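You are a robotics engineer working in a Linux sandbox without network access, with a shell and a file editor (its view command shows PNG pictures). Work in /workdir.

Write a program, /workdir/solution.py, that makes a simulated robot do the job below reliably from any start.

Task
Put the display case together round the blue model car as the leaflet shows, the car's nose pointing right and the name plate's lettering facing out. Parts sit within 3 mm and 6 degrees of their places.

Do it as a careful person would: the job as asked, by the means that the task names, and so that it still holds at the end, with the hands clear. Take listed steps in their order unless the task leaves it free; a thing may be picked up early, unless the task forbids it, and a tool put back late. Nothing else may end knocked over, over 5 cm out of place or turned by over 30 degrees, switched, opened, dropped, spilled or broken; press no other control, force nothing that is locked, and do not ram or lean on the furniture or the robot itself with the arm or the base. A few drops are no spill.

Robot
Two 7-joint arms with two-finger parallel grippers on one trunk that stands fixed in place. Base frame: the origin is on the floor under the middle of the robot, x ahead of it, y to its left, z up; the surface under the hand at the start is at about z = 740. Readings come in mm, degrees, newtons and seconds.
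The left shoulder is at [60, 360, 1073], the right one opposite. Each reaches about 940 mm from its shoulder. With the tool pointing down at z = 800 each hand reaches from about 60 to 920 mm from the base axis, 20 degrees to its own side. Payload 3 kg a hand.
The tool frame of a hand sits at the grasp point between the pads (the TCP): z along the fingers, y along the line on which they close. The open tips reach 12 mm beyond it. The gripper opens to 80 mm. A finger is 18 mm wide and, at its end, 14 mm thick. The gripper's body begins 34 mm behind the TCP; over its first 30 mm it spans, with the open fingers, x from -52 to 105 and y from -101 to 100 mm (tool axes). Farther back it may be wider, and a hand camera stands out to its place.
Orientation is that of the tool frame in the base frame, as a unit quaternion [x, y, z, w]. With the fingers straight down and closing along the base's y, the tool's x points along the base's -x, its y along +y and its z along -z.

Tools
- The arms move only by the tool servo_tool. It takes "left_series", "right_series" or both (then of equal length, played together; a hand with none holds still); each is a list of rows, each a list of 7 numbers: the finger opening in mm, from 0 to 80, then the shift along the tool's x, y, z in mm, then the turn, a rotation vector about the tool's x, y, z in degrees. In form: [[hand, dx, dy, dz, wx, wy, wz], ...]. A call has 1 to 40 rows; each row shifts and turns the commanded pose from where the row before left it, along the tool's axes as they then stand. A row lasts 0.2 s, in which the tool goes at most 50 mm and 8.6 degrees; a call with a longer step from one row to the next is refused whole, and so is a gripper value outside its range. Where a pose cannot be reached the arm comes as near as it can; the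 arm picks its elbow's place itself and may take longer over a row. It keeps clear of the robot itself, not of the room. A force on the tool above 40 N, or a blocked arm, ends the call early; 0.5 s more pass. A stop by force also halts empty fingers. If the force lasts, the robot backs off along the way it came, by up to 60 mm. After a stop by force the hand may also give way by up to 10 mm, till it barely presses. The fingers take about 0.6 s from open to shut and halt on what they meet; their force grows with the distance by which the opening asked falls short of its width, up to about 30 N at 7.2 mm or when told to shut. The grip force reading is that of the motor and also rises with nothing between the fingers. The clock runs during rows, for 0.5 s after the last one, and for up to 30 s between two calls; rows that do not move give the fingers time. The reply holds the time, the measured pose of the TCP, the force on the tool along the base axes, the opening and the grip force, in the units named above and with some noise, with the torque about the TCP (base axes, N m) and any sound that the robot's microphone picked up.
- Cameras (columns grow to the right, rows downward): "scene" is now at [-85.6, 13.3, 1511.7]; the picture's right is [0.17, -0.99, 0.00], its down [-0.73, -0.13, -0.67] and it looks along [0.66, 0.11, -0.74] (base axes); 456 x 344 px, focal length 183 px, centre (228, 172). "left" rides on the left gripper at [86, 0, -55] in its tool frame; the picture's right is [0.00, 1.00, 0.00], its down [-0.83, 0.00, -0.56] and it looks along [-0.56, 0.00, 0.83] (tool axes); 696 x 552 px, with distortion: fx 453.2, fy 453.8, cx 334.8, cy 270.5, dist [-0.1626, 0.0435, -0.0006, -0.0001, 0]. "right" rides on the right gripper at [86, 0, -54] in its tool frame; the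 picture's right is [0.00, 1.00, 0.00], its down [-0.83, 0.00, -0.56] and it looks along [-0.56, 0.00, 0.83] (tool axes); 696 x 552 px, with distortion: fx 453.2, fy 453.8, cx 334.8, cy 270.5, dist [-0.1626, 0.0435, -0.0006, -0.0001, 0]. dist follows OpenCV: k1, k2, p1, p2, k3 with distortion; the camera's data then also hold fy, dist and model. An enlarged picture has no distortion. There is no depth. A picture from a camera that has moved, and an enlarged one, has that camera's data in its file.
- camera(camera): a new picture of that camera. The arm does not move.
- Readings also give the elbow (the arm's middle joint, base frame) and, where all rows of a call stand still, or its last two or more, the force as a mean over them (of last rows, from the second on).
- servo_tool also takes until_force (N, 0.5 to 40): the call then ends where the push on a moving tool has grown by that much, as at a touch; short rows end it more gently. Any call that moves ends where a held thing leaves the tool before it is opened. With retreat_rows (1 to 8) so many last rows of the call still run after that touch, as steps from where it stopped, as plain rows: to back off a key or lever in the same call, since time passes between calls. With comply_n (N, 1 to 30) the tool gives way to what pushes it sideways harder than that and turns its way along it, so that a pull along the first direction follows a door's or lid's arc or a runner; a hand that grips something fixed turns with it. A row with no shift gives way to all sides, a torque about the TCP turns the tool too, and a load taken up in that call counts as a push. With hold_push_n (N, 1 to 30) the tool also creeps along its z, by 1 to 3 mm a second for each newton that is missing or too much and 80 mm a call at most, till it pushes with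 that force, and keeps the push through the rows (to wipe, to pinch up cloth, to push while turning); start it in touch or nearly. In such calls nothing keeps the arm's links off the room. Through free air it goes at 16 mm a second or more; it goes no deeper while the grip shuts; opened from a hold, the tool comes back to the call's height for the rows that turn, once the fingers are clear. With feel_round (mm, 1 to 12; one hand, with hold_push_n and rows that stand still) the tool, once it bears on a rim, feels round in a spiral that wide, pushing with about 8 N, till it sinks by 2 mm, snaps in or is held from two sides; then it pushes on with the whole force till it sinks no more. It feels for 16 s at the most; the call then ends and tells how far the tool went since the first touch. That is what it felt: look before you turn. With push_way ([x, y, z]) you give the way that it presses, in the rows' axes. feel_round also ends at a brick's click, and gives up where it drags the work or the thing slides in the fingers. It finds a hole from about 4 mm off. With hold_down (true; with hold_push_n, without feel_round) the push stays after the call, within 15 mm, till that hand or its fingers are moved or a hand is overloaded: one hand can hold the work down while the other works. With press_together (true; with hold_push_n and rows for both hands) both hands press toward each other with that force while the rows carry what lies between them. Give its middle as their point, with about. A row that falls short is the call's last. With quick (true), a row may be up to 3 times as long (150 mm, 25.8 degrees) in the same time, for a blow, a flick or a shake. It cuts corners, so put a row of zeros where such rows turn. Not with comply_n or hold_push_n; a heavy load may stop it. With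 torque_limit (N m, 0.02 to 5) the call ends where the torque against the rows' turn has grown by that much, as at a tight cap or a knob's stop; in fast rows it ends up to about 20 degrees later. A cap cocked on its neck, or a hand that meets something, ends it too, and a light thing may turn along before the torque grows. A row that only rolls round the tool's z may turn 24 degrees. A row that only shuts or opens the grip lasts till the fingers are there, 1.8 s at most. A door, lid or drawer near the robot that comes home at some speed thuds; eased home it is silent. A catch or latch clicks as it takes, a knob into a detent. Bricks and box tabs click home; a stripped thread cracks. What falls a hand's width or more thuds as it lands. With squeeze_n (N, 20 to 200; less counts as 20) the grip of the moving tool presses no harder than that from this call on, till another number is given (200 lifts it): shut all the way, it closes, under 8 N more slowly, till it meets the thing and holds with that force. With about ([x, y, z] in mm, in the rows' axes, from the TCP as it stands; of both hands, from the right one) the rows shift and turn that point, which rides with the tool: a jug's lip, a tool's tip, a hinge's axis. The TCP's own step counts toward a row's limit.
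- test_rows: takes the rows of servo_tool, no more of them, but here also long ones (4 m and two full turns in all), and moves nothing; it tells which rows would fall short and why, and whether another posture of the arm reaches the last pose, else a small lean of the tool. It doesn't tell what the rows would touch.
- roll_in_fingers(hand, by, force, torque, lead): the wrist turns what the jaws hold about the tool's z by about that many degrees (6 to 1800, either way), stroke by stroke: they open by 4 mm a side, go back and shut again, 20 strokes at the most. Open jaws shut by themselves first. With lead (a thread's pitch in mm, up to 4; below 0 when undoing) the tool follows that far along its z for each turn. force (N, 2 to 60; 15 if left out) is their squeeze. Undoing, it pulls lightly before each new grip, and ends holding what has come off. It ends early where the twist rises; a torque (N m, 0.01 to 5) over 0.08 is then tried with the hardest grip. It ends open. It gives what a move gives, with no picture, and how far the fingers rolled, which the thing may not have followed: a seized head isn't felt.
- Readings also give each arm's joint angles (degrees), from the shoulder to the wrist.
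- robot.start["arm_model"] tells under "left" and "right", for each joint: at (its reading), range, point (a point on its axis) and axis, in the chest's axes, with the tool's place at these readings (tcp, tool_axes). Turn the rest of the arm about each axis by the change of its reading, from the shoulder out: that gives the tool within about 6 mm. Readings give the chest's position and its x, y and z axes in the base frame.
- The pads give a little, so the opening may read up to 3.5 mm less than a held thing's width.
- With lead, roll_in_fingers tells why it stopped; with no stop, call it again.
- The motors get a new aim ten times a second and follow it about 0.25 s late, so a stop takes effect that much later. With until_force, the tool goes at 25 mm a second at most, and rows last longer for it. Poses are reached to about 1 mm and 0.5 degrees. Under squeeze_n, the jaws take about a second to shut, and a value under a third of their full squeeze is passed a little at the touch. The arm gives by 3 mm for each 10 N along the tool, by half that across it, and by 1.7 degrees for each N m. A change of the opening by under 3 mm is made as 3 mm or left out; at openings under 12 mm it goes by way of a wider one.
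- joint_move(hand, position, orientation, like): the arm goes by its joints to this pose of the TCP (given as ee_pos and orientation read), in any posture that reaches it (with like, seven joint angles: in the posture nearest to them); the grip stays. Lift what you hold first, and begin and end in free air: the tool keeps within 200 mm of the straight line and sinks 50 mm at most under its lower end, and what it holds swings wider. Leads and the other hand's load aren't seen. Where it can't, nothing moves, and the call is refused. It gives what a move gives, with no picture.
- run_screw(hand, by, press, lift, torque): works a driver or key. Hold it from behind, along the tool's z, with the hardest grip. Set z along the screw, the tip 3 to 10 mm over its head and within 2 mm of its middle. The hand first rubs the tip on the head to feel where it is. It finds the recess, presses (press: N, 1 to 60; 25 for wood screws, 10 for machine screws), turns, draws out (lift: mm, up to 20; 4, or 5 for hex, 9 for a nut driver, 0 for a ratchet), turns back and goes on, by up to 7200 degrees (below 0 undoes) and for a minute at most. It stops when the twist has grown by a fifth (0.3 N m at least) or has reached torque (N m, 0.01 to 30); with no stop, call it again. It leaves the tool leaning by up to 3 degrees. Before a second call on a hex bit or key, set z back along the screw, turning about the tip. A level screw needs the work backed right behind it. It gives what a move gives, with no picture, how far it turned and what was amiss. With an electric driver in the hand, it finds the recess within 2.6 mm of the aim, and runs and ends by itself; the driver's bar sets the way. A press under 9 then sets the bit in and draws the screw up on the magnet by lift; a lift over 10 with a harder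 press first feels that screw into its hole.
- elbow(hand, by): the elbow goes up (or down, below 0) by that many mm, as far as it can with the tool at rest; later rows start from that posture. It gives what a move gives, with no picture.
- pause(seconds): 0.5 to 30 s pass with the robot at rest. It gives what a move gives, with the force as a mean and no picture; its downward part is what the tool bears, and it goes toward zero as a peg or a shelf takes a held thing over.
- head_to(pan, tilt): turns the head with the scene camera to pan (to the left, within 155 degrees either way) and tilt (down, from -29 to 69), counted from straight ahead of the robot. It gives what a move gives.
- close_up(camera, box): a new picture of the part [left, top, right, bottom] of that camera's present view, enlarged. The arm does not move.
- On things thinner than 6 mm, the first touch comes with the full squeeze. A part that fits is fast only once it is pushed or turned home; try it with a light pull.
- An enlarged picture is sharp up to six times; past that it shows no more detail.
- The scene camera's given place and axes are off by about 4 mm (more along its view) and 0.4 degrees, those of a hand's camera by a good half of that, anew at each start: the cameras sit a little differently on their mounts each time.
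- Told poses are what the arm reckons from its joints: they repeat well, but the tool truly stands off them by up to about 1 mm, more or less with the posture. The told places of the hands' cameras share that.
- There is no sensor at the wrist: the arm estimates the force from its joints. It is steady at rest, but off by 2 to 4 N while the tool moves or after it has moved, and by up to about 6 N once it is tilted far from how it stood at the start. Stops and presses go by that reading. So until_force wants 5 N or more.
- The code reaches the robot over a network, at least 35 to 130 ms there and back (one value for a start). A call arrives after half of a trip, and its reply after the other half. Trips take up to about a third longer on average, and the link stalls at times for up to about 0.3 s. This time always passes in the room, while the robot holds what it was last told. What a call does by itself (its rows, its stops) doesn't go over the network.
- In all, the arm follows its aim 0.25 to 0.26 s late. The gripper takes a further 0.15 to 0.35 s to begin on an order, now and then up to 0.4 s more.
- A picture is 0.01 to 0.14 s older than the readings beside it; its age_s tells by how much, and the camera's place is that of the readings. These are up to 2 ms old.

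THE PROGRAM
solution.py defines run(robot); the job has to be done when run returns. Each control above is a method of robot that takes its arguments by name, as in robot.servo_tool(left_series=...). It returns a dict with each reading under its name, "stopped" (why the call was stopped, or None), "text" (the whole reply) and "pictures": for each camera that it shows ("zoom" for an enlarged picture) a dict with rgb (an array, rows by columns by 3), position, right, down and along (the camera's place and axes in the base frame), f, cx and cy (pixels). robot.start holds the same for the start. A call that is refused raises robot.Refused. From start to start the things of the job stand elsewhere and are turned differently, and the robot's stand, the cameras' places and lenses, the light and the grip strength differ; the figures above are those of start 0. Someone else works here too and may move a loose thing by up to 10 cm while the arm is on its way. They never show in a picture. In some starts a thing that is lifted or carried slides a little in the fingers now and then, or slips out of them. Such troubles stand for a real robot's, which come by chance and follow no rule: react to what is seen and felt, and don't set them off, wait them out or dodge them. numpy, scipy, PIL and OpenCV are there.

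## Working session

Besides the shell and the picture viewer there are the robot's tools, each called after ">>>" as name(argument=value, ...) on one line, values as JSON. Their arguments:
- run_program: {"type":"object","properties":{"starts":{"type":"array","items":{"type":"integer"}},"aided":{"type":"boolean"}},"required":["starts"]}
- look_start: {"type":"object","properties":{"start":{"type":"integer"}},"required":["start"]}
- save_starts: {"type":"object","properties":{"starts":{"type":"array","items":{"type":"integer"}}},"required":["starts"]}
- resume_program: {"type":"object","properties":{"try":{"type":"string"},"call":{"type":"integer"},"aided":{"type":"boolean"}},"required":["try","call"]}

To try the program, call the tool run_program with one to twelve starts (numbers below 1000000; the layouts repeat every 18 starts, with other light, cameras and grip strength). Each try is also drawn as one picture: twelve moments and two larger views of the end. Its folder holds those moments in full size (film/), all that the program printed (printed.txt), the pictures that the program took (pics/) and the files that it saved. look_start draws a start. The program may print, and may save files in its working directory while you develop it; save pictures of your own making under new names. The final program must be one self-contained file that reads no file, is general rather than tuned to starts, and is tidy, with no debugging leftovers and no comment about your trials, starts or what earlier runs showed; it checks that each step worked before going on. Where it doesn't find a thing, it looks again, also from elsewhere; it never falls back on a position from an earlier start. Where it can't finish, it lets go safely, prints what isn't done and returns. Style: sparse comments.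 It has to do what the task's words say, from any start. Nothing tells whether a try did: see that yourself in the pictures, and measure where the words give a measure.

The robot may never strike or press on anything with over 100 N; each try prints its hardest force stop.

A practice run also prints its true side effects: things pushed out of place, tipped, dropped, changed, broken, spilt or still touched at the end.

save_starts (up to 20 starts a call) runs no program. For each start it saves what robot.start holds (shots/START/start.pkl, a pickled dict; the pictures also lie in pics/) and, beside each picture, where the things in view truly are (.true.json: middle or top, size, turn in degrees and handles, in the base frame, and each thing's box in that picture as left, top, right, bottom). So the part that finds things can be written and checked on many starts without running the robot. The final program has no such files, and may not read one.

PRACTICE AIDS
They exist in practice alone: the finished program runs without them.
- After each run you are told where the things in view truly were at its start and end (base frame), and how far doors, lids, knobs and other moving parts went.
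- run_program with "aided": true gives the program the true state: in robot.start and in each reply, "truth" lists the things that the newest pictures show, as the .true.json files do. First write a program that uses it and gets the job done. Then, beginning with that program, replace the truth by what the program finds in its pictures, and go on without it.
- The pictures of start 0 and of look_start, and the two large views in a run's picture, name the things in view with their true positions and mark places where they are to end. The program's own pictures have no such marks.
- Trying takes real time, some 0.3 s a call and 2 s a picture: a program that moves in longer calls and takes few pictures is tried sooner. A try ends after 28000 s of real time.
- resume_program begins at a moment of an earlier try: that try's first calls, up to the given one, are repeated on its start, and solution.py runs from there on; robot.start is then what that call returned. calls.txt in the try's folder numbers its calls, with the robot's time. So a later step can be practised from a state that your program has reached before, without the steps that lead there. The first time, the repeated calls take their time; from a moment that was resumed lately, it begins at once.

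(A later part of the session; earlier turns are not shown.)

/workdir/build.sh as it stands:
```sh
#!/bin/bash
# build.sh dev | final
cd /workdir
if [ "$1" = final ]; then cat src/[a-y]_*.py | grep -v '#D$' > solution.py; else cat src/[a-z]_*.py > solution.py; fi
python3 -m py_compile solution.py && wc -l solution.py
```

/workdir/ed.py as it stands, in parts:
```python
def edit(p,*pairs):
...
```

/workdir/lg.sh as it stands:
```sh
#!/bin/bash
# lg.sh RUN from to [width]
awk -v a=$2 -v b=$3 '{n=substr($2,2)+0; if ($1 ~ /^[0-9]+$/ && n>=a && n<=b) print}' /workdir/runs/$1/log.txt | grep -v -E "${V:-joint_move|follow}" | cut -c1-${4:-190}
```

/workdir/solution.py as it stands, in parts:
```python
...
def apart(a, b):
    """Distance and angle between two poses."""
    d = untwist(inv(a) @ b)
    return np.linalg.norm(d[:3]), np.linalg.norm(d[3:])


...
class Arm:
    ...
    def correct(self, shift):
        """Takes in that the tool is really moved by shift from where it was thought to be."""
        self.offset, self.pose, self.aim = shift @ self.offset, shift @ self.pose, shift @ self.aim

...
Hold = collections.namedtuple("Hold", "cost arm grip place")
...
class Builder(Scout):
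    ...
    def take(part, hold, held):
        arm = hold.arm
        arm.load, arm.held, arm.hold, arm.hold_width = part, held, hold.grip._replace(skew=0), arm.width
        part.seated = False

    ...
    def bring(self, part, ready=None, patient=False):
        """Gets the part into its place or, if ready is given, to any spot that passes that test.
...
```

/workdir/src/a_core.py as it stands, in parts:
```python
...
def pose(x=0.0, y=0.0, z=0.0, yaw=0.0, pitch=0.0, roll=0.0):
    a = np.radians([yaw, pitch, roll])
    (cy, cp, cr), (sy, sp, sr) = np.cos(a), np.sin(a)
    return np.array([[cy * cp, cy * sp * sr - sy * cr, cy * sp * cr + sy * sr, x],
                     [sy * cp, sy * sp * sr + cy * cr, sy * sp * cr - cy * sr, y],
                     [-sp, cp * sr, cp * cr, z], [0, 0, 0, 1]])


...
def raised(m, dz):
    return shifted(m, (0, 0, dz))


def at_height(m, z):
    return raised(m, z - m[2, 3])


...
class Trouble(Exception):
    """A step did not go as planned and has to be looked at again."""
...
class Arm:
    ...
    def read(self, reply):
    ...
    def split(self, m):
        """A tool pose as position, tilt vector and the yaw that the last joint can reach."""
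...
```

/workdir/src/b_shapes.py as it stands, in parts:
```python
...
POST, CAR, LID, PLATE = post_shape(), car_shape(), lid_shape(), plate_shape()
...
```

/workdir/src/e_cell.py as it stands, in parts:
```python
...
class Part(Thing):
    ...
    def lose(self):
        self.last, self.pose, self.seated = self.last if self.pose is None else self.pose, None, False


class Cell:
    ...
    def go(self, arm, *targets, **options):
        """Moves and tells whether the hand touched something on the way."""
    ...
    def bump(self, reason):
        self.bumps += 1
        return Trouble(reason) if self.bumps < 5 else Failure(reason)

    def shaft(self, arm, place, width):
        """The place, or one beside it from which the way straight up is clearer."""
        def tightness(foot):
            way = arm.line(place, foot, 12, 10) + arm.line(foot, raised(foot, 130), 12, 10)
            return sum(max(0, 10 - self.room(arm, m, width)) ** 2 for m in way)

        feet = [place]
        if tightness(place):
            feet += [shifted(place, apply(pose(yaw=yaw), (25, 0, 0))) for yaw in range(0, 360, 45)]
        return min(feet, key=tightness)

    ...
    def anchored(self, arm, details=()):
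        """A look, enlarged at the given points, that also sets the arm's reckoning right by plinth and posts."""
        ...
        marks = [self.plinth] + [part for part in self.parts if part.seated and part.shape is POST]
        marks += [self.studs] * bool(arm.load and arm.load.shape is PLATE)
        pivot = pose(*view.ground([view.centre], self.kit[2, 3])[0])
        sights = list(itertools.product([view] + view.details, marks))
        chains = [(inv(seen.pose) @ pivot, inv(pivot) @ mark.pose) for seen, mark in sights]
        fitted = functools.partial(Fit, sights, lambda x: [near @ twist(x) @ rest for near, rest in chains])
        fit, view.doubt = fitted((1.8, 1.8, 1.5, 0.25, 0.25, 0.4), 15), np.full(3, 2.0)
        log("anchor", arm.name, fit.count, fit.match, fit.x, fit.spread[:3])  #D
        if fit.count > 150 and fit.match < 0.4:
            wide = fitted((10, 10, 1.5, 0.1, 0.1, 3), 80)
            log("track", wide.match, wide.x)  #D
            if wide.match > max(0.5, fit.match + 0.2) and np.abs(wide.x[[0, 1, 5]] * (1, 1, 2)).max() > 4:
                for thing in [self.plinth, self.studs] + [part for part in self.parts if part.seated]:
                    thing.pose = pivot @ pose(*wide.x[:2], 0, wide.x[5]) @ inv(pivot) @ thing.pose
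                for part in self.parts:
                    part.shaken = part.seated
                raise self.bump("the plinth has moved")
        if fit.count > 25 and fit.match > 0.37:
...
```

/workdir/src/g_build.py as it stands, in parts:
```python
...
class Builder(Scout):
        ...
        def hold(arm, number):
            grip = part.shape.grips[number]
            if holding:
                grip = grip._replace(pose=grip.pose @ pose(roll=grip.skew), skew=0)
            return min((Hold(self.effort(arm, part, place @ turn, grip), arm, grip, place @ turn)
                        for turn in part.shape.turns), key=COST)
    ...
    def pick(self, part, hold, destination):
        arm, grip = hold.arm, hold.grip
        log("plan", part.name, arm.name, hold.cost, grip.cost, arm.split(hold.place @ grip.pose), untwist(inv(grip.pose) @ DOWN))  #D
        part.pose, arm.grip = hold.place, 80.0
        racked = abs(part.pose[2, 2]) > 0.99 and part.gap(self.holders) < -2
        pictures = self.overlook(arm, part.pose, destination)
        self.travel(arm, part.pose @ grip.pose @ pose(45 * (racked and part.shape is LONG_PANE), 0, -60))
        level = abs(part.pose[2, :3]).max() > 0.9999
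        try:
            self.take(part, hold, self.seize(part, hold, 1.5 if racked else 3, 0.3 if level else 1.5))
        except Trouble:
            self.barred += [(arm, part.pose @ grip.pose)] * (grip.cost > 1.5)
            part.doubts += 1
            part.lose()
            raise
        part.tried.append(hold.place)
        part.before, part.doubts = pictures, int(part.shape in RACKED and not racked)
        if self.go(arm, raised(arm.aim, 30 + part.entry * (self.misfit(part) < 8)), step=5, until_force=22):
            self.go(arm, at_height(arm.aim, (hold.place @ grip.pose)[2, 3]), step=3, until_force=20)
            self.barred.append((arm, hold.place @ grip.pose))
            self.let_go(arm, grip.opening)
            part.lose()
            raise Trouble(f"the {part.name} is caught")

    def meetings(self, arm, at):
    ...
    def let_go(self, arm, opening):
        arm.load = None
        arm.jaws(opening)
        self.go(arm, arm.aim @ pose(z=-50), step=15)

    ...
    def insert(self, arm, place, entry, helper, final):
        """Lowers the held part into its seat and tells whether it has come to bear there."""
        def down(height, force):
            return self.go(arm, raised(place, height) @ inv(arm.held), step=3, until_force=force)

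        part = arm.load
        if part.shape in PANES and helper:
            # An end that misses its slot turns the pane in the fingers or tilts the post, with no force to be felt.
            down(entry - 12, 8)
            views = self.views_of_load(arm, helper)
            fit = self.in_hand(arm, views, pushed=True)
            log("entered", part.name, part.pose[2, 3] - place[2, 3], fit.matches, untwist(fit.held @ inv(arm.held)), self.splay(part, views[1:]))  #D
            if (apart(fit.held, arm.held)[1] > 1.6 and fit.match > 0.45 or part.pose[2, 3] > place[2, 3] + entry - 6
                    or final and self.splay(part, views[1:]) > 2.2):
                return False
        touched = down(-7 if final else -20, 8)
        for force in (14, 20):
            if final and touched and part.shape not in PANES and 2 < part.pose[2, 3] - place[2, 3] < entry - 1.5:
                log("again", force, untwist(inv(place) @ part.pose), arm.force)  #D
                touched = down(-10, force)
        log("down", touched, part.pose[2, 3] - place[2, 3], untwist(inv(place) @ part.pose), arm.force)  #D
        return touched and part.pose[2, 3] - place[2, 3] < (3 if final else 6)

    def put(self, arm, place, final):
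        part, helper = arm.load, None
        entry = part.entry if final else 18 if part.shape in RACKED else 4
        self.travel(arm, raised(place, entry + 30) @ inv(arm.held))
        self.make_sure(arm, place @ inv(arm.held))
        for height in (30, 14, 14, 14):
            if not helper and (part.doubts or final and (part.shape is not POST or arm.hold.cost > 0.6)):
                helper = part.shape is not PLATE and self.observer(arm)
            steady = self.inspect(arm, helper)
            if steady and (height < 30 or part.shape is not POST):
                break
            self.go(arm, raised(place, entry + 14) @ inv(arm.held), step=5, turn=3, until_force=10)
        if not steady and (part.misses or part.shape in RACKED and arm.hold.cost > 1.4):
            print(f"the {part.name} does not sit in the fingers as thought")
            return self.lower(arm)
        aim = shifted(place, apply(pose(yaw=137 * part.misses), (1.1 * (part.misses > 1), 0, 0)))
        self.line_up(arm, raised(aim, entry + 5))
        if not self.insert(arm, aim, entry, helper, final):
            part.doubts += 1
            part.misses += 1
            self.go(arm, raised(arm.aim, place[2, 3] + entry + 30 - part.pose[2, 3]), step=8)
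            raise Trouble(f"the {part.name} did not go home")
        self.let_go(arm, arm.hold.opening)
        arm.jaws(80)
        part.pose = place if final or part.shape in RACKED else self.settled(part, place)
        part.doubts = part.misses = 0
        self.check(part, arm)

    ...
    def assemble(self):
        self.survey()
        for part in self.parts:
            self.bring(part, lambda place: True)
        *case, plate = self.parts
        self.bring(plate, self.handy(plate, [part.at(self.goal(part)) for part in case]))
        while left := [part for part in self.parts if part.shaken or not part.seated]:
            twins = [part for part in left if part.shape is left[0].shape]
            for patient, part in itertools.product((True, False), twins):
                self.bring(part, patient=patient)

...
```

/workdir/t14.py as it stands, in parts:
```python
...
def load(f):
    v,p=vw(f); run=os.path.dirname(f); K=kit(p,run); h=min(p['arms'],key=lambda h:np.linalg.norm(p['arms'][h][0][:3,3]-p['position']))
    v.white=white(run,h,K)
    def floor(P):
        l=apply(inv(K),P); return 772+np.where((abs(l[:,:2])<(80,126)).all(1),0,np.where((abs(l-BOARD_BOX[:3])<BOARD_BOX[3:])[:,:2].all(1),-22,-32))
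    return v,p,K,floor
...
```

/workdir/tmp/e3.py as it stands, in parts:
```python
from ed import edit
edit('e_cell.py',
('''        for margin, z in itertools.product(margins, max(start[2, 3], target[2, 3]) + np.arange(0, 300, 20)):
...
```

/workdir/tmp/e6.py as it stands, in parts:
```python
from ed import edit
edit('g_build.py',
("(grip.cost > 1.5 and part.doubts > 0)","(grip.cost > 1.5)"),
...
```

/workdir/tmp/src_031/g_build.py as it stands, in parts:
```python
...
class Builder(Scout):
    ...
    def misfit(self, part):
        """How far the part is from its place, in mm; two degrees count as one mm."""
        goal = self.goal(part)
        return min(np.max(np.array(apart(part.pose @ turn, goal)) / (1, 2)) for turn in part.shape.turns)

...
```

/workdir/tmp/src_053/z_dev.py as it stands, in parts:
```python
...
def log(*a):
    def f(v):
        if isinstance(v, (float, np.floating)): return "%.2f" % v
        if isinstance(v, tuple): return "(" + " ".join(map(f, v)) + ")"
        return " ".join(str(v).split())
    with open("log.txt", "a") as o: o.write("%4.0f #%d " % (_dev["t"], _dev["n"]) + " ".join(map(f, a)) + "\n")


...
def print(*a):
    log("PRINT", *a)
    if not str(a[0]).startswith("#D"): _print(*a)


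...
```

```bash
cd /workdir; cat > tmp/stat_anchor.py <<'E'
import re,glob,collections,numpy as np
res=collections.defaultdict(list); after=[]
for f in sorted(glob.glob('runs/0[45]*_start*/log.txt')):
    L=open(f).read().split('\n')
    arm=None; last=[]; fail=False
    for l in L:
        m=re.search(r'anchor (left|right) (\d+) ([\d.]+)',l)
        if m:
            last.append((m.group(1),int(m.group(2)),float(m.group(3))))
            if fail: after.append((f.split('/')[1],fail,last[-1])); fail=False
        m=re.search(r'PRINT the (.*) did not go home',l)
        if m: fail=m.group(1)
        m=re.search(r'inspect (corner post|long pane|short pane|car|lid|name plate) (\d+) \[([^\]]*)\]',l)
        if m:
            n=len(m.group(3).split())
            own=last[-1] if n==1 else last[-2]
            res[m.group(1)].append((own[1],own[2],f.split('/')[1]))
for k,v in res.items():
    a=np.array([x[:2] for x in v])
    print(k,len(v),'count pct',np.percentile(a[:,0],[0,5,50,95]).round(),'match pct',np.percentile(a[a[:,0]>25,1],[0,1,5,50]).round(2))
    print('   low:',[x for x in v if x[0]>25 and x[1]<0.4][:12])
for x in after: print(x)
E
python tmp/stat_anchor.py; grep -n "force" src/a_core.py
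```

```text
name plate 166 count pct [  0.   0. 199. 257.] match pct [0.49 0.52 0.56 0.71]
   low: []
corner post 543 count pct [  0.  78. 114. 204.] match pct [0.05 0.59 0.66 0.79]
   low: [(83, 0.09, '054_start74'), (80, 0.05, '054_start74'), (97, 0.23, '054_start74'), (103, 0.21, '054_start74'), (112, 0.23, '054_start74')]
car 73 count pct [ 0.  0. 15. 37.] match pct [0.61 0.61 0.61 0.72]
   low: []
long pane 201 count pct [123. 176. 276. 342.] match pct [0.53 0.56 0.58 0.68]
   low: []
short pane 147 count pct [  4. 133. 296. 328.] match pct [0.08 0.09 0.5  0.64]
   low: [(128, 0.08, '049_start58'), (134, 0.11, '049_start58'), (143, 0.09, '049_start58'), (174, 0.1, '049_start58')]
lid 95 count pct [  0. 326. 435. 449.] match pct [0.24 0.32 0.39 0.5 ]
   low: [(353, 0.24, '040_start1'), (359, 0.33, '040_start1'), (440, 0.39, '049_start48'), (447, 0.39, '049_start51'), (439, 0.35, '050_start54'), (438, 0.39, '053_start61')]
('040_start1', 'long pane', ('left', 241, 0.57))
('040_start1', 'lid', ('left', 423, 0.37))
('040_start11', 'name plate', ('left', 211, 0.67))
('040_start15', 'long pane', ('left', 176, 0.84))
('040_start4', 'short pane', ('left', 140, 0.53))
('040_start4', 'short pane', ('left', 129, 0.5))
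('040_start4', 'short pane', ('left', 7, 0.61))
('040_start4', 'short pane', ('left', 143, 0.49))
('040_start4', 'short pane', ('left', 139, 0.47))
('040_start4', 'short pane', ('left', 9, 0.66))
('040_start5', 'corner post', ('left', 201, 0.83))
('040_start9', 'long pane', ('right', 300, 0.7))
('040_start9', 'long pane', ('right', 276, 0.58))
('044_start34', 'name plate', ('right', 238, 0.93))
('044_start34', 'name plate', ('right', 236, 0.87))
('044_start34', 'name plate', ('right', 238, 0.92))
('044_start34', 'name plate', ('right', 237, 0.89))
('044_start34', 'name plate', ('right', 238, 0.91))
('044_start34', 'name plate', ('right', 237, 0.91))
('044_start34', 'name plate', ('right', 237, 0.92))
('044_start34', 'name plate', ('right', 238, 0.91))
('044_start34', 'name plate', ('right', 238, 0.91))
('045_start37', 'long pane', ('right', 233, 0.74))
('045_start37', 'short pane', ('left', 331, 0.53))
('045_start38', 'corner post', ('left', 80, 0.85))
('045_start38', 'corner post', ('left', 79, 0.85))
('045_start38', 'corner post', ('left', 78, 0.85))
('045_start38', 'corner post', ('left', 78, 0.87))
('045_start38', 'corner post', ('left', 0, 0.0))
('045_start38', 'corner post', ('left', 0, 0.0))
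('045_start40', 'corner post', ('left', 96, 0.65))
('045_start41', 'corner post', ('left', 189, 0.76))
('045_start41', 'long pane', ('left', 392, 0.68))
('045_start41', 'long pane', ('left', 386, 0.69))
('045_start41', 'long pane', ('left', 396, 0.69))
('045_start41', 'long pane', ('left', 403, 0.68))
('045_start47', 'long pane', ('right', 245, 0.7))
('045_start47', 'long pane', ('right', 236, 0.69))
('045_start47', 'long pane', ('right', 165, 0.76))
('045_start47', 'long pane', ('right', 240, 0.63))
('045_start47', 'long pane', ('right', 194, 0.82))
('045_start47', 'long pane', ('right', 176, 0.76))
('045_start47', 'long pane', ('right', 378, 0.78))
('045_start47', 'long pane', ('left', 147, 0.83))
('045_start47', 'long pane', ('left', 0, 0.0))
('045_start47', 'long pane', ('right', 238, 0.62))
('047_start38', 'long pane', ('left', 276, 0.7))
('047_start38', 'long pane', ('right', 271, 0.68))
('047_start38', 'short pane', ('left', 150, 0.72))
('047_start38', 'short pane', ('left', 214, 0.71))
('048_start41', 'long pane', ('left', 330, 0.66))
('048_start41', 'long pane', ('left', 338, 0.67))
('048_start41', 'long pane', ('left', 322, 0.65))
('049_start52', 'name plate', ('left', 158, 0.74))
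('049_start52', 'name plate', ('left', 0, 0.0))
('049_start56', 'corner post', ('left', 90, 0.83))
('049_start58', 'short pane', ('left', 128, 0.08))
('049_start58', 'lid', ('right', 448, 0.5))
('049_start58', 'lid', ('right', 434, 0.48))
('049_start58', 'lid', ('right', 412, 0.5))
('049_start58', 'lid', ('right', 382, 0.53))
('049_start58', 'lid', ('right', 3, 0.98))
('049_start58', 'lid', ('right', 443, 0.48))
('049_start58', 'lid', ('right', 433, 0.48))
('049_start58', 'lid', ('right', 415, 0.51))
('049_start58', 'lid', ('right', 388, 0.52))
('049_start58', 'lid', ('right', 445, 0.52))
('049_start58', 'lid', ('right', 429, 0.47))
('049_start58', 'lid', ('right', 0, 0.0))
('049_start59', 'long pane', ('right', 202, 0.71))
('054_start74', 'corner post', ('left', 83, 0.09))
153:        self.force, self.elbow = np.array(reply[self.name + "_ft_force"]), reply[self.name + "_elbow"]  #D
```

```bash
cd /workdir; grep -h "is caught" runs/0*_start*/printed.txt | sort | uniq -c; cp -r src tmp/src_054; cat > tmp/e1.py <<'E'
from ed import edit
edit('e_cell.py',
('''        if fit.count > 150 and fit.match < 0.4:
''','''        view.astray = fit.count > 40 and fit.match < 0.2
        if fit.count > 150 and fit.match < 0.4:
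'''),
('''                for part in self.parts:
                    part.shaken = part.seated
                raise self.bump("the plinth has moved")
''','''                raise self.shake("the plinth has moved")
'''),
('''    def shaft(self, arm, place, width):
''','''    def shake(self, reason):
        for part in self.parts:
            part.shaken = part.seated
        return self.bump(reason)

    def shaft(self, arm, place, width):
'''))
edit('g_build.py',
('''        if self.go(arm, raised(arm.aim, 30 + part.entry * (self.misfit(part) < 8)), step=5, until_force=22):
            self.go(arm, at_height(arm.aim, (hold.place @ grip.pose)[2, 3]), step=3, until_force=20)
            self.barred.append((arm, hold.place @ grip.pose))
            self.let_go(arm, grip.opening)
            part.lose()
            raise Trouble(f"the {part.name} is caught")
''','''        in_case = self.misfit(part) < 8
        self.lift(arm, 30 + part.entry * in_case, in_case)

    def lift(self, arm, height, in_case):
        """Lifts the held part; if it is caught or takes the plinth along, sets it back and lets go."""
        part, low = arm.load, arm.pose
        if self.go(arm, raised(arm.aim, height), step=5, until_force=22) or in_case and self.anchored(arm).astray:
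            self.go(arm, at_height(arm.aim, low[2, 3]), step=3, until_force=20)
            self.barred.append((arm, low))
            self.let_go(arm, arm.hold.opening)
            part.lose()
            raise (self.shake if in_case else Trouble)(f"the {part.name} is caught")
'''),
('''        return touched and part.pose[2, 3] - place[2, 3] < (3 if final else 6)
''','''        # A post that is well inside its socket sinks home by itself.
        short = part.pose[2, 3] - place[2, 3]
        return (touched or short > -3) and short < (6 if not final else 12 if part.shape is POST else 3)
'''),
('''            self.go(arm, raised(arm.aim, place[2, 3] + entry + 30 - part.pose[2, 3]), step=8)
''','''            self.lift(arm, place[2, 3] + entry + 30 - part.pose[2, 3], final)
'''))
E
python tmp/e1.py 2>&1 || (cp tmp/e1.py e1.py; python e1.py); sed -n 140,200p src/a_core.py; grep -h "down False\|again" runs/0[45]*_start*/log.txt | cut -c1-120 | tail -60
```

```text
        self.shoulder = self.links.points[0]
        self.other = self.load = self.held = self.hold = self.hold_width = None
        self.offset = np.eye(4)
        self.read(robot.start)
        self.aim, self.easy, self.grip = self.pose, self.joints, 80.0
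        self.eye, self.white = View(robot.start["pictures"][name]), np.ones(3, np.float32)
        self.camera, self.mount = inv(self.pose) @ self.eye.told, np.eye(4)

    def read(self, reply):
        told = pose(*reply[self.name + "_ee_pos"])
        told[:3, :3] = Rotation.from_quat(reply[self.name + "_orientation"]).as_matrix()
        self.pose = self.offset @ told
        self.width, self.joints = reply[self.name + "_width"], np.array(reply[self.name + "_joint angles"])
        self.force, self.elbow = np.array(reply[self.name + "_ft_force"]), reply[self.name + "_elbow"]  #D
        if self.load:
            self.load.pose = self.pose @ self.held

    def call(self, control, **arguments):
        try:
            reply = getattr(self.robot, control)(**arguments)
        except self.robot.Refused as refusal:
            raise Trouble(f"{control} was refused: {refusal}") from refusal
        for arm in (self, self.other):
            if arm.name + "_ee_pos" in reply:
                arm.read(reply)
        return reply

    def correct(self, shift):
        """Takes in that the tool is really moved by shift from where it was thought to be."""
        self.offset, self.pose, self.aim = shift @ self.offset, shift @ self.pose, shift @ self.aim

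    def body(self, place=None, width=None):
        return Thing(hand_shape(round(self.width if width is None else width)), self.pose if place is None else place)

    def wrist(self, m):
        return m[:3, 3] - 207 * m[:3, 2]

    def split(self, m):
        """A tool pose as position, tilt vector and the yaw that the last joint can reach."""
        axis = np.cross((0, 0, -1), m[:3, 2])
        tilt = unit(axis) * np.degrees(np.arccos(np.clip(-m[2, 2], -1, 1)))
        yaw = heading(twist(np.r_[0, 0, 0, -tilt]) @ m @ DOWN)
        x, y, _ = self.wrist(m) - self.shoulder
        middle = np.degrees(np.arctan2(y, x)) - 45 * self.side + self.wind(m)
        return np.r_[m[:3, 3], tilt, middle + wrapped(yaw - middle)]

    @staticmethod
    def join(v):
        return twist(v[:6]) @ tool(yaw=v[6])

    def wind(self, m):
        """Roughly how far the last joint stands from the middle of its range."""
        x, y, _ = (unit(self.wrist(m) - self.shoulder) - (0, 0, 0.4)) @ m[:3, :3]
        return wrapped(45 * self.side - np.degrees(np.arctan2(y, -x)))

    def strain(self, m):
        """Above 1 the arm is too stretched, too folded or too wound up to work well."""
        d = self.wrist(m) - self.shoulder
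        along = d @ m[:3, 2]
        reach = np.hypot(np.linalg.norm(d - along * m[:3, 2]) - 88, along)
        return max(reach / 700, 230 / max(reach, 1), abs(self.wind(m)) / 160)
 160 #26 down False -7.84 [ 0.49 2.32 -7.49 -0.14 -0.1 0.25] [1.2 0. 2.2]
 170 #27 down False -6.55 [ 0.03 -0.34 -6.55 0.05 0.42 -0.12] [-0.6 -1. 2.4]
 177 #28 down False -7.18 [ 2.19 0.2 -7.18 -0.04 0.07 -0.14] [ 0.4 -1.9 2.3]
 185 #29 down False -6.94 [-1.64 1.36 -6.94 0.12 -0.16 -0.02] [ 0.3 -0.9 1.4]
 193 #30 down False -6.79 [-0.15 -1.03 -6.79 -0.01 -0.02 0.13] [ 0.9 -1.9 1.8]
 201 #31 down False -6.62 [ 0.74 1.05 -6.62 -0.1 0.01 -0.01] [-0.1 -1.4 2.6]
 208 #32 down False -6.32 [-1.6 -0.46 -6.32 -0.12 0.04 0.05] [ 0.5 -1.7 2.5]
 215 #33 down False -6.96 [ 0.95 -0.45 -6.96 -0.11 0.13 -0.1 ] [ 0.9 -1.8 1.3]
 222 #34 down False -7.06 [-0.3 1.12 -7.06 -0.01 0.04 0.09] [1.6 0. 2.1]
 230 #35 down False -7.17 [-0.48 -0.8 -7.17 0.07 0.07 0.07] [ 1.3 -1.6 1.8]
 251 #19 again 14 [-0.31 0.73 14.92 0.06 0.19 0.26] [ 0.3 -0.3 -0.8]
 358 #41 again 14 [ 0. 0.85 31.29 0.32 -1.2 0.1 ] [-1.2 -1.1 1. ]
 359 #41 again 20 [ 0.51 0.09 31.29 -0.08 -0.96 0.11] [-0.3 -0.8 0. ]
 560 #41 again 14 [ 0.63 0.23 66.68 0.02 -0.7 -0.05] [0.5 1. 2. ]
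 562 #41 again 20 [-0.54 0.4 64.94 -0.01 -0.38 -0.21] [-0.5 0.1 -0.2]
 145 #21 down False -0.10 [-0.36 0.35 -0. 0.31 -0.09 0.01] [-0.5 0.9 1.7]
 155 #22 down False 0.61 [ 1.03 -0.55 0.47 -0.28 -0.15 -0.2 ] [0.2 2.5 3.4]
 462 #100 again 14 [-0.23 0.05 14.76 -0.03 -0.16 -0.49] [ 1.3 1.1 -2.5]
 463 #100 again 20 [ 0.11 -0.22 11.86 0.09 0.2 -0.47] [0.1 2.3 1.3]
 792 #168 again 14 [ 0.05 0.17 3.06 -0.5 -0.8 -0.22] [ 1. -0.8 1.5]
 794 #168 again 20 [-0.89 0.43 2.86 0.17 0.03 -0.11] [ 0.5 -0.4 -0.8]
 883 #183 again 14 [-0.14 0.56 3.38 -0.04 -0.08 -0.23] [-1.2 -1.9 -0.8]
 884 #183 again 20 [-0.09 0.39 3.18 0.06 0.27 -0.11] [-1.6 -1.2 -1.6]
 961 #198 again 14 [-0.82 1.01 3.24 -0.03 -0.2 -0.37] [-2.3 -2.4 -1.1]
 963 #198 again 20 [-1.09 0.52 3.25 0.09 -0.2 -0.25] [-1.7 -2.9 -0.8]
 981 #202 again 14 [-0.88 0.74 3.77 -0.18 -0.42 -0.22] [-0.5 0. -1. ]
 983 #202 again 20 [-0.35 0.53 3.57 0.14 0.16 0.02] [ 1.3 -1.9 -2.2]
1005 #206 again 14 [ 0.02 -0.05 3.72 -0.07 -0.41 -0.17] [-1.2 -2.2 -2.7]
1006 #206 again 20 [-0.04 0.99 3.42 0.14 0.16 -0.02] [ 0.1 -1. -0.7]
1030 #210 again 14 [ 0.11 0.35 3.31 -0.15 -0.25 0.17] [-1.2 -1.7 0.6]
1032 #210 again 20 [-0.33 0.72 3. -0.16 -0.09 -0.27] [-1.5 -1. 0. ]
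1053 #214 again 14 [-0.71 0.71 3.64 -0.21 -0.34 -0.16] [ 0.2 -1.8 0.1]
1054 #214 again 20 [-0.7 0.3 3.65 0.35 -0.15 -0.61] [-0.5 -2.8 0.8]
1134 #226 again 14 [-0.35 0.45 3.72 -0.18 -0.02 -0.09] [-3.2 -2.6 -1.3]
1136 #226 again 20 [-0.14 0.27 3.72 -0.18 -0.02 -0.09] [-0.6 -1.8 0.2]
1153 #230 again 14 [ 0.31 0.3 3.88 -0.38 -0.43 -0.25] [ 0. -0.7 0. ]
1155 #230 again 20 [ 0.15 0.48 3.86 0.18 -0.07 -0.13] [-0.1 0.1 -0.4]
1173 #234 again 14 [-0.31 0.21 3.58 -0.26 -0.26 -0.34] [-1. -1.3 -0.3]
1174 #234 again 20 [ 0.31 0.63 3.68 0.19 0.09 -0.21] [-1.7 -1. -1.9]
1196 #238 again 14 [-0.78 0.38 3.7 -0.21 -0.35 0.28] [-1.9 0.6 -0.8]
1197 #238 again 20 [-0.46 0.27 3.69 0.23 0.17 -0.25] [-4.2 -2.1 -1.7]
1216 #240 again 14 [-0.17 0.41 3.02 -0.07 -0.41 -0.29] [ 0.2 -2.2 -0.9]
1217 #240 again 20 [-0.56 0.59 2.91 -0.08 0.04 -0.13] [-0.1 -1.8 -1.7]
1313 #258 again 14 [-0.25 0.44 3.22 -0.04 -0.42 0.02] [-0.8 -0.6 1.6]
1314 #258 again 20 [-0.48 1.25 3.01 0.06 0.04 -0.21] [-0.8 -1.9 -1. ]
1333 #262 again 14 [-0.31 1.18 3.53 -0.28 -0.11 -0.09] [-2.2 -1.6 -0.2]
1334 #262 again 20 [-0.34 0.35 3.63 0.18 -0.21 -0.09] [-0.5 -0.2 -0.1]
1352 #266 again 14 [-0.49 1.04 3.54 -0.2 -0.29 0.02] [-1.6 -2.1 0.6]
1354 #266 again 20 [-0.64 1. 3.54 0.25 0.08 -0.19] [-0.8 -1. -1.1]
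 267 #56 again 14 [ 0.35 0.52 14.72 -0.04 0.04 -0.15] [-0.3 -1.1 -0.7]
 224 #44 again 14 [-0.18 -0.03 7. 0.31 0.13 -0.45] [ 0.5 1.1 -1.7]
 226 #44 again 20 [ 0. -0.04 3.5 0.05 -0.01 0.07] [0.6 0.1 0.2]
 228 #44 down False -0.70 [ 0.04 -0.5 -0.7 -0.08 -0.49 0.15] [-1.4 3.5 15. ]
 601 #128 again 14 [-0.04 0.2 5.54 -0.1 0.05 0.21] [ 0. 0.5 -1.4]
```

```bash
cd /workdir; grep -l "down False -0.10" runs/0[45]*_start*/log.txt; f=$(grep -l "down False -0.10" runs/0[45]*_start*/log.txt | head -1); d=$(basename $(dirname $f)); ./lg.sh $d 19 24 200; grep -n "astray\|details" src/c_vision.py; git status 2>/dev/null | head -3; diff -r src tmp/src_054 | head -80
```

```text
runs/049_start52/log.txt
 109 #19 anchor left 30 0.94 [-0.19 -0.1 0.35 -0.04 -0.06 -0.02] [1.14 0.77 0.96]
 109 #19 pick name plate left 107 [0.89] [ 2.99 0.1 -0.18 -0.02 -0.13 0.03]
 111 #20 pick name plate left 214 [0.9 0.88] [-0.12 0.06 -0.39 -0. -0.14 -0.02]
 115 #20 grip 75.50 [ 0.23 -0.11 -0.03 -0.1 -0.04 -0.01]
 131 #20 PRINT the left hand cannot reach far enough
 136 #20 PRINT the left hand cannot reach far enough
 140 #21 anchor left 216 0.71 [ 1.01 -2.24 -0.11 -0.01 -0.06 0.02] [0.44 0.32 0.44]
 140 #21 inspect name plate 97 [0.84] [-0.74 0.02 0.49 -0.11 0.77 -0.09] [0. 0. 0.] 
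 142 #21 hover [0.4 0.37 0.17]
 145 #21 down False -0.10 [-0.36 0.35 -0. 0.31 -0.09 0.01] [-0.5 0.9 1.7]
 146 #21 PRINT the name plate did not go home
 150 #22 anchor left 158 0.74 [ 0.28 -2.15 -0.09 0.17 -0.04 -0.06] [0.86 0.58 0.81]
 150 #22 inspect name plate 98 [0.9] [ 0.24 0.98 -0.75 -0.59 0.2 -0.76] [0. 0. 0.] 
 153 #22 hover [0.2 0.04 0.28]
 155 #22 down False 0.61 [ 1.03 -0.55 0.47 -0.28 -0.15 -0.2 ] [0.2 2.5 3.4]
 157 #22 PRINT the name plate did not go home
 180 #23 anchor left 0 0.00 [0. 0. 0. 0. 0. 0.] [1.8 1.8 1.5]
 180 #23 inspect name plate 98 [0.77] [-0.39 -0.11 0.1 0.24 -0.35 0.33] [0. 0. 0.] 
 183 #23 hover [0.8 0.22 0.36]
 184 #23 down True -0.05 [-0.5 0.05 0.31 -0.01 0.17 -0.06] [1.2 2.4 1.2]
 189 #24 anchor left 0 0.00 [0. 0. 0. 0. 0. 0.] [1.8 1.8 1.5]
 189 #24 check 107 0.86 [-0.05 -0.76 -0.22 -0. -0.18 -0.2 ] 188.57
 189 #24 plan name plate left 1.09 4.10 [ 349.02 -44.17 755.9 -0. -0.18 -0. -150.19] [ -3. -0. 10. 69.28 -69.28 -69.28]
19:        self.hands, self.blockers, self.details, self.white = [], [], [], np.ones(3, np.float32)
diff -r src/e_cell.py tmp/src_054/e_cell.py
94,98d93
<     def shake(self, reason):
<         for part in self.parts:
<             part.shaken = part.seated
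<         return self.bump(reason)
< 
217d211
<         view.astray = fit.count > 40 and fit.match < 0.2
224c218,220
<                 raise self.shake("the plinth has moved")
---
>                 for part in self.parts:
>                     part.shaken = part.seated
>                 raise self.bump("the plinth has moved")
diff -r src/g_build.py tmp/src_054/g_build.py
203,212c203,206
<         in_case = self.misfit(part) < 8
<         self.lift(arm, 30 + part.entry * in_case, in_case)
< 
<     def lift(self, arm, height, in_case):
<         """Lifts the held part; if it is caught or takes the plinth along, sets it back and lets go."""
<         part, low = arm.load, arm.pose
<         if self.go(arm, raised(arm.aim, height), step=5, until_force=22) or in_case and self.anchored(arm).astray:
<             self.go(arm, at_height(arm.aim, low[2, 3]), step=3, until_force=20)
<             self.barred.append((arm, low))
<             self.let_go(arm, arm.hold.opening)
---
>         if self.go(arm, raised(arm.aim, 30 + part.entry * (self.misfit(part) < 8)), step=5, until_force=22):
>             self.go(arm, at_height(arm.aim, (hold.place @ grip.pose)[2, 3]), step=3, until_force=20)
>             self.barred.append((arm, hold.place @ grip.pose))
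>             self.let_go(arm, grip.opening)
214c208
<             raise (self.shake if in_case else Trouble)(f"the {part.name} is caught")
---
>             raise Trouble(f"the {part.name} is caught")
479,481c473
<         # A post that is well inside its socket sinks home by itself.
<         short = part.pose[2, 3] - place[2, 3]
<         return (touched or short > -3) and short < (6 if not final else 12 if part.shape is POST else 3)
---
>         return touched and part.pose[2, 3] - place[2, 3] < (3 if final else 6)
503c495
<             self.lift(arm, place[2, 3] + entry + 30 - part.pose[2, 3], final)
---
>             self.go(arm, raised(arm.aim, place[2, 3] + entry + 30 - part.pose[2, 3]), step=8)
```

```bash
cd /workdir; sed -n 200,290p src/a_core.py; cat res.py; cat tmp/then.py; cat src/z_dev.py
```

```text
        return max(reach / 700, 230 / max(reach, 1), abs(self.wind(m)) / 160)

    def line(self, start, end, step, turn, eased=False):
        """Poses on the way from start to end, at most step and turn apart."""
        a, b = self.split(start), self.split(end)
        if apart(start, end)[1] < 20:
            b[6] = a[6] + wrapped(b[6] - a[6])
        angle = np.linalg.norm(b[3:6] - a[3:6]) + abs(b[6] - a[6])
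        n = int(max(1, np.ceil(np.linalg.norm(b[:3] - a[:3]) / step), np.ceil(angle / turn)))
        pace = np.r_[0.25, 0.75, np.ones(n - 2), 0.75, 0.25] if eased and n > 1 else np.ones(n)
        return [self.join(a + (b - a) * s) for s in np.cumsum(pace) / pace.sum()]

    def bend(self, m):
        """How far the wrist would be bent there, with the elbow as it was at the start."""
        way = self.line(self.links.state(self.easy)[0], m, 100, 25)
        return functools.reduce(self.links.toward, way, self.easy)[5]

    def way(self, targets, step, turn, eased=False):
        return [m for start, end in chain([self.aim, *targets]) for m in self.line(start, end, step, turn, eased)]

    def rows(self, targets, step, turn, eased=False):
        way = [self.aim] + self.way(targets, step, turn, eased)
        return [[float(self.grip)] + untwist(inv(a) @ b).tolist() for a, b in chain(way)]

    def reaches(self, targets):
        try:
            reply = self.robot.test_rows(**{self.name + "_series": self.rows(targets, 400, 60)})
        except self.robot.Refused:
            return False
        return "short" not in reply["text"]

    def play(self, rows, **options):
        """Runs rows and keeps track of the commanded pose; returns why they were stopped."""
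        for first in range(0, len(rows), 40):
            part = rows[first:first + 40]
            reply = self.call("servo_tool", **{self.name + "_series": part}, **options)
            if reply["stopped"]:
                self.aim = self.pose
                return reply["stopped"]
            for row in part:
                self.aim = self.aim @ twist(row[1:])
        return None

    def move(self, *targets, step=40, turn=7.5, **options):
        stopped = self.play(self.rows(targets, step, turn, step > 8), **options)
        if not stopped:
            off = untwist(inv(self.aim) @ self.pose)
            self.aim = self.aim @ twist(off * (0.35 if np.linalg.norm(off[:3]) < 3 else 1))
        return stopped

    def jaws(self, width):
        self.grip = float(np.clip(width, 0, 80))
        return self.play([[self.grip, 0, 0, 0, 0, 0, 0]] * 2)

    def take_posture(self, joints, place):
        told = inv(self.offset) @ place
        try:
            reply = self.call("joint_move", hand=self.name, position=told[:3, 3].tolist(), like=joints.tolist(),
                              orientation=Rotation.from_matrix(told[:3, :3]).as_quat().tolist())
        except Trouble:
            return
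        self.aim = self.pose if reply["stopped"] else place
        if reply["stopped"]:
            raise Trouble(f"the {self.name} arm was stopped: {reply['stopped']}")


# dev: go on from the state of an earlier try
def _resume(self):
    import glob
    folder = glob.glob("/workdir/runs/" + _FROM[0])[0]
    for n in range(1, _FROM[1] + 1):
        d = pickle.load(open(f"{folder}/v{n:03d}.pkl", "rb"))
        arm = self.arms[d["arm"] == "right"]
        arm.mount, arm.white = d["mount"], d["white"]
    self.lay_out(d["kit"])
    self.plinth.pose = self.studs.pose = d["plinth"]
    for arm in self.arms:
        arm.camera = arm.camera @ arm.mount
    for p, (m, s) in zip(self.parts, d["parts"]):
        p.pose, p.seated = m, s
    self.arms[0].call("pause", seconds=0.5)
    for arm in self.arms:
        arm.aim, arm.grip = arm.pose, 80.0
    _then(self)


_init = Builder.__init__


def _initing(self, robot, parts):
    robot.start = pickle.load(open(f"/workdir/shots/{_FROM[2]}/start.pkl", "rb"))
    _init(self, robot, parts)


Builder.__init__, Builder.assemble = _initing, _resume
_FROM = ("049_start54", 111, 0)
def _then(self):
    self.parts[8].seated = True
    self.parts[8].pose = self.goal(self.parts[8])
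    arm = self.arms[1]
    self.park(self.arms[0])
    arm.jaws(0)
    at = self.kit @ tool(-105, -60, -2, 0, 35)
    self.travel(arm, raised(at, 60))
    self.go(arm, at, step=5, until_force=10)
    log("shove", self.go(arm, shifted(at, (24, 0, 0)), step=3, until_force=25), arm.pose[:3, 3] - self.kit[:3, 3])
    self.go(arm, shifted(arm.aim, (-30, 0, 0)), shifted(arm.aim, (-40, 0, 100)))
    arm.jaws(80)
    while left := [part for part in self.parts if part.shaken or not part.seated]:
        twins = [part for part in left if part.shape is left[0].shape]
        for patient, part in itertools.product((True, False), twins):
            self.bring(part, patient=patient)


import pickle, time
np.set_printoptions(precision=2, suppress=True, linewidth=250)
_dev = {"n": 0, "t": 0, "truth": None}


def log(*a):
    def f(v):
        if isinstance(v, (float, np.floating)): return "%.2f" % v
        if isinstance(v, tuple): return "(" + " ".join(map(f, v)) + ")"
        return " ".join(str(v).split())
    with open("log.txt", "a") as o: o.write("%4.0f #%d " % (_dev["t"], _dev["n"]) + " ".join(map(f, a)) + "\n")


def keep(cell, arm, view):
    _dev["n"] += 1
    d = dict(_dev["pic"], arm=arm.name, mount=arm.mount, offset=arm.offset, white=arm.white, kit=cell.kit, plinth=cell.plinth.pose, truth=_dev["truth"],
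             arms={a.name: (a.pose, a.width) for a in cell.arms}, held=arm.held, load=arm.load and cell.parts.index(arm.load),
             parts=[(p.pose, p.seated) for p in cell.parts])
    d["rgb"] = cv2.imencode(".png", np.asarray(d["rgb"]))[1]
    pickle.dump(d, open("v%03d.pkl" % _dev["n"], "wb"))


def verdict(cell, part):
    key = part.name.replace("corner ", "").replace("name ", "").split()[0]
    t = min((t for t in _dev["truth"] or [] if key in t["name"]), key=lambda t: np.linalg.norm(t["centre"] - part.pose[:3, 3]), default=None)
    log("FOUND", part.name, (inv(cell.kit) @ part.pose)[:3, 3].round(), "tilt %.0f" % np.degrees(np.arccos(min(1, abs(part.pose[2, 2])))),
        *(("true", t["tilt"], "err", (part.pose[:3, 3] - t["centre"]).round(1)) if t else ()))


_call = Arm.call


def _logged(self, control, **arguments):
    r = _call(self, control, **arguments)
    _dev["t"] = r.get("time", _dev["t"])
    if control == "camera": _dev["pic"], _dev["truth"] = r["pictures"][self.name], r.get("truth")
    if control == "close_up": _dev["pic"] = r["pictures"]["zoom"]
    extra = [l[:200] for l in r["text"].split("\n") if control not in ("camera", "close_up") and not l.startswith(("left_", "right_", "time", "chest", "head", "left joints", "right joints", "stopped", "stops so far", "hardest press"))]
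    if extra or r.get("stopped") and "as much as was asked" not in r.get("stopped") or control == "joint_move":
        log("!!", control, self.name, r.get("stopped"), extra, self.pose[:3, 3], self.joints)
    if self.side < 0: _dev["elbow"] = min(_dev.get("elbow", 0), self.elbow[1])
    if self.load and control == "servo_tool": _dev["carry"] = _dev.get("carry", 0) + 1
    return r


Arm.call = _logged
_print = print


def print(*a):
    log("PRINT", *a)
    if not str(a[0]).startswith("#D"): _print(*a)


_run = run


def run(robot):
    try:
        _run(robot)
    except Exception:
        import traceback
        open("log.txt", "a").write(traceback.format_exc()[-1200:])
        _print("CRASH")
    finally:
        log("END elbow", _dev.get("elbow"), "cpu", time.process_time())
        r = robot.camera(camera="scene")
        pickle.dump(dict(r["pictures"]["scene"], truth=r.get("truth")), open("end.pkl", "wb"))
```

```bash
cd /workdir; ./lg.sh 054_start74 32 39 200; sed -n 128,150p runs/054_start74/calls.txt; ls shots | head -30 | tr '\n' ' '
```

```text
 167 #32 anchor right 451 0.69 [ 0. 1.96 1.21 0.07 -0.01 -0.08] [0.38 0.25 0.45]
 167 #32 inspect corner post 220 [0.6 0.54] [ 3.2 0.06 11.18 0.08 -0.2 0.17] [ 0.26 -0.1 -0.23] SLID
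 170 #33 anchor left 198 0.81 [ 0.09 -0.08 -0.21 -0.02 0.09 -0.01] [0.42 0.15 0.38]
 170 #34 anchor right 443 0.70 [-0.03 0.03 0.09 0.06 -0.02 0.03] [0.38 0.25 0.45]
 170 #34 inspect corner post 246 [0.63 0.53] [ 0.15 -0.27 -0.02 0.53 0.09 1.14] [0.11 0.08 0.25] 
 173 #34 hover [0.5 0.86 0.07]
 174 #34 hover [0.5 0.76 0.17]
 175 #34 hover [0.24 0.36 0.09]
 177 #34 down True 1.74 [ 0.32 -0.15 1.74 -0.09 0.09 -0.1 ] [ 2.8 0.8 -1.5]
 183 #35 anchor left 331 0.70 [ 0.28 0.1 0.09 -0.04 -0.05 -0.04] [0.41 0.11 0.28]
 183 #35 check 125 0.74 [-0.4 -0.02 -0.31 0.19 -0.33 -0.07] 0.50
 183 #35 plan corner post left 2.05 1.00 [815.05 55.28 820.33 0.02 -30. 0. 0.05] [13.5 0. 23.38 0. 30. 0. ]
 189 #36 anchor left 321 0.82 [-0.06 0.32 0.09 -0.04 0.03 -0.01] [0.25 0.14 0.49]
 193 #37 anchor left 240 0.90 [-0.11 -0.28 -0.11 0.04 -0.05 0.06] [0.22 0.63 0.75]
 195 #38 anchor left 354 0.85 [-0.43 -0.64 -0.23 0.01 0.05 0.07] [0.18 0.21 0.32]
 200 #39 anchor left 0 0.00 [0. 0. 0. 0. 0. 0.] [1.8 1.8 1.5]
 200 #39 pick corner post left 115 [0.66] [-0.7 0.01 0.06 -0.02 -0.01 -0.24]
128 178.9 s servo_tool
129 180.7 s servo_tool
130 182.6 s servo_tool
131 182.7 s camera
132 183.2 s test_rows
133 186.5 s servo_tool
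134 186.7 s test_rows
135 188.9 s servo_tool
136 189.1 s camera
137 189.3 s test_rows
138 193.0 s servo_tool
139 193.2 s camera
140 193.4 s test_rows
141 195.1 s servo_tool
142 195.2 s camera
143 195.4 s test_rows
144 199.9 s servo_tool
145 200.0 s camera
146 200.2 s test_rows
147 201.9 s servo_tool
148 202.1 s camera
149 204.6 s servo_tool
150 206.0 s servo_tool
0 1 10 11 12 13 14 15 16 17 2 3 4 5 6 7 8 9 
```

```bash
cd /workdir; cat > tmp/then.py <<'E'
_FROM = ("054_start74", 44, 2)
def _then(self):
    d = pickle.load(open("/workdir/runs/054_start74/v043.pkl", "rb"))
    arm = self.arms[0]
    arm.correct(d["offset"])
    part = self.parts[d["load"]]
    grip = min(part.shape.grips, key=lambda g: max(apart(g.pose, inv(d["held"]))))
    arm.grip = 0.0
    self.take(part, Hold(0, arm, grip, None), d["held"])
    part.pose = arm.pose @ arm.held
    log("start", arm.width, self.misfit(part))
    try:
        self.lift(arm, 48, True)
    except Trouble as trouble:
        print(trouble)
    while left := [part for part in self.parts[:5] if part.shaken or not part.seated]:
        twins = [part for part in left if part.shape is left[0].shape]
        for patient, part in itertools.product((True, False), twins):
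            self.bring(part, patient=patient)
E
./build.sh dev; cat res.py tmp/then.py >> solution.py; python -c "import ast;ast.parse(open('solution.py').read())"
```

```text
2101 solution.py
```

>>> resume_program(try="054_start74", call=166)

```text
start 74: the program ran to its end; ended at 565 s after 268 calls; force stops 0; side effects: none; picture: runs/055_start74/film.png
truly, at the start (base frame, mm): slotted corner post middle [815.0, 205.0, 793.0], turned -90.0 degrees; slotted corner post middle [815.0, 155.0, 793.0], turned -90.0 degrees; slotted corner post middle [815.0, 105.0, 793.0], turned -90.0 degrees; slotted corner post middle [815.0, 55.0, 793.0], turned -90.0 degrees; blue model car middle [653.0, -257.0, 769.0], turned -113.0 degrees; long clear pane middle [690.0, -60.0, 784.0], turned 0.0 degrees; long clear pane middle [690.0, -100.0, 784.0], turned 0.0 degrees; short clear pane middle [802.0, 300.0, 784.0], turned 0.0 degrees; short clear pane middle [802.0, 260.0, 784.0], turned 0.0 degrees; clear case lid middle [644.0, 413.0, 766.0], turned -10.0 degrees; name plate middle [626.0, 276.0, 759.0], turned -9.0 degrees; case plinth middle [657.0, 115.0, 765.0], turned -90.0 degrees; display case project board middle [710.0, 105.0, 754.0], turned -90.0 degrees
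truly, at the end (base frame, mm): slotted corner post middle [722.0, 223.0, 797.0], turned -88.0 degrees; slotted corner post middle [614.0, 219.0, 797.0], turned -88.0 degrees; slotted corner post middle [623.0, -1.0, 797.0], turned -86.0 degrees; slotted corner post middle [731.0, 3.0, 797.0], turned -88.0 degrees; blue model car middle [673.0, 111.0, 796.0], turned -88.0 degrees; long clear pane middle [690.0, -60.0, 784.0], turned 0.0 degrees; long clear pane middle [690.0, -100.0, 784.0], turned 0.0 degrees; short clear pane middle [802.0, 300.0, 784.0], turned 0.0 degrees; short clear pane middle [802.0, 260.0, 784.0], turned 0.0 degrees; clear case lid middle [644.0, 413.0, 766.0], turned -10.0 degrees; name plate middle [497.0, 235.0, 749.0], turned -90.0 degrees
the corner post is caught
the plinth has moved
the corner post did not go home
the corner post did not go home
the corner post did not go home
the corner post did not go home
the corner post did not go home
the corner post did not go home
Not done: long pane, long pane, short pane, short pane, lid, name plate
```

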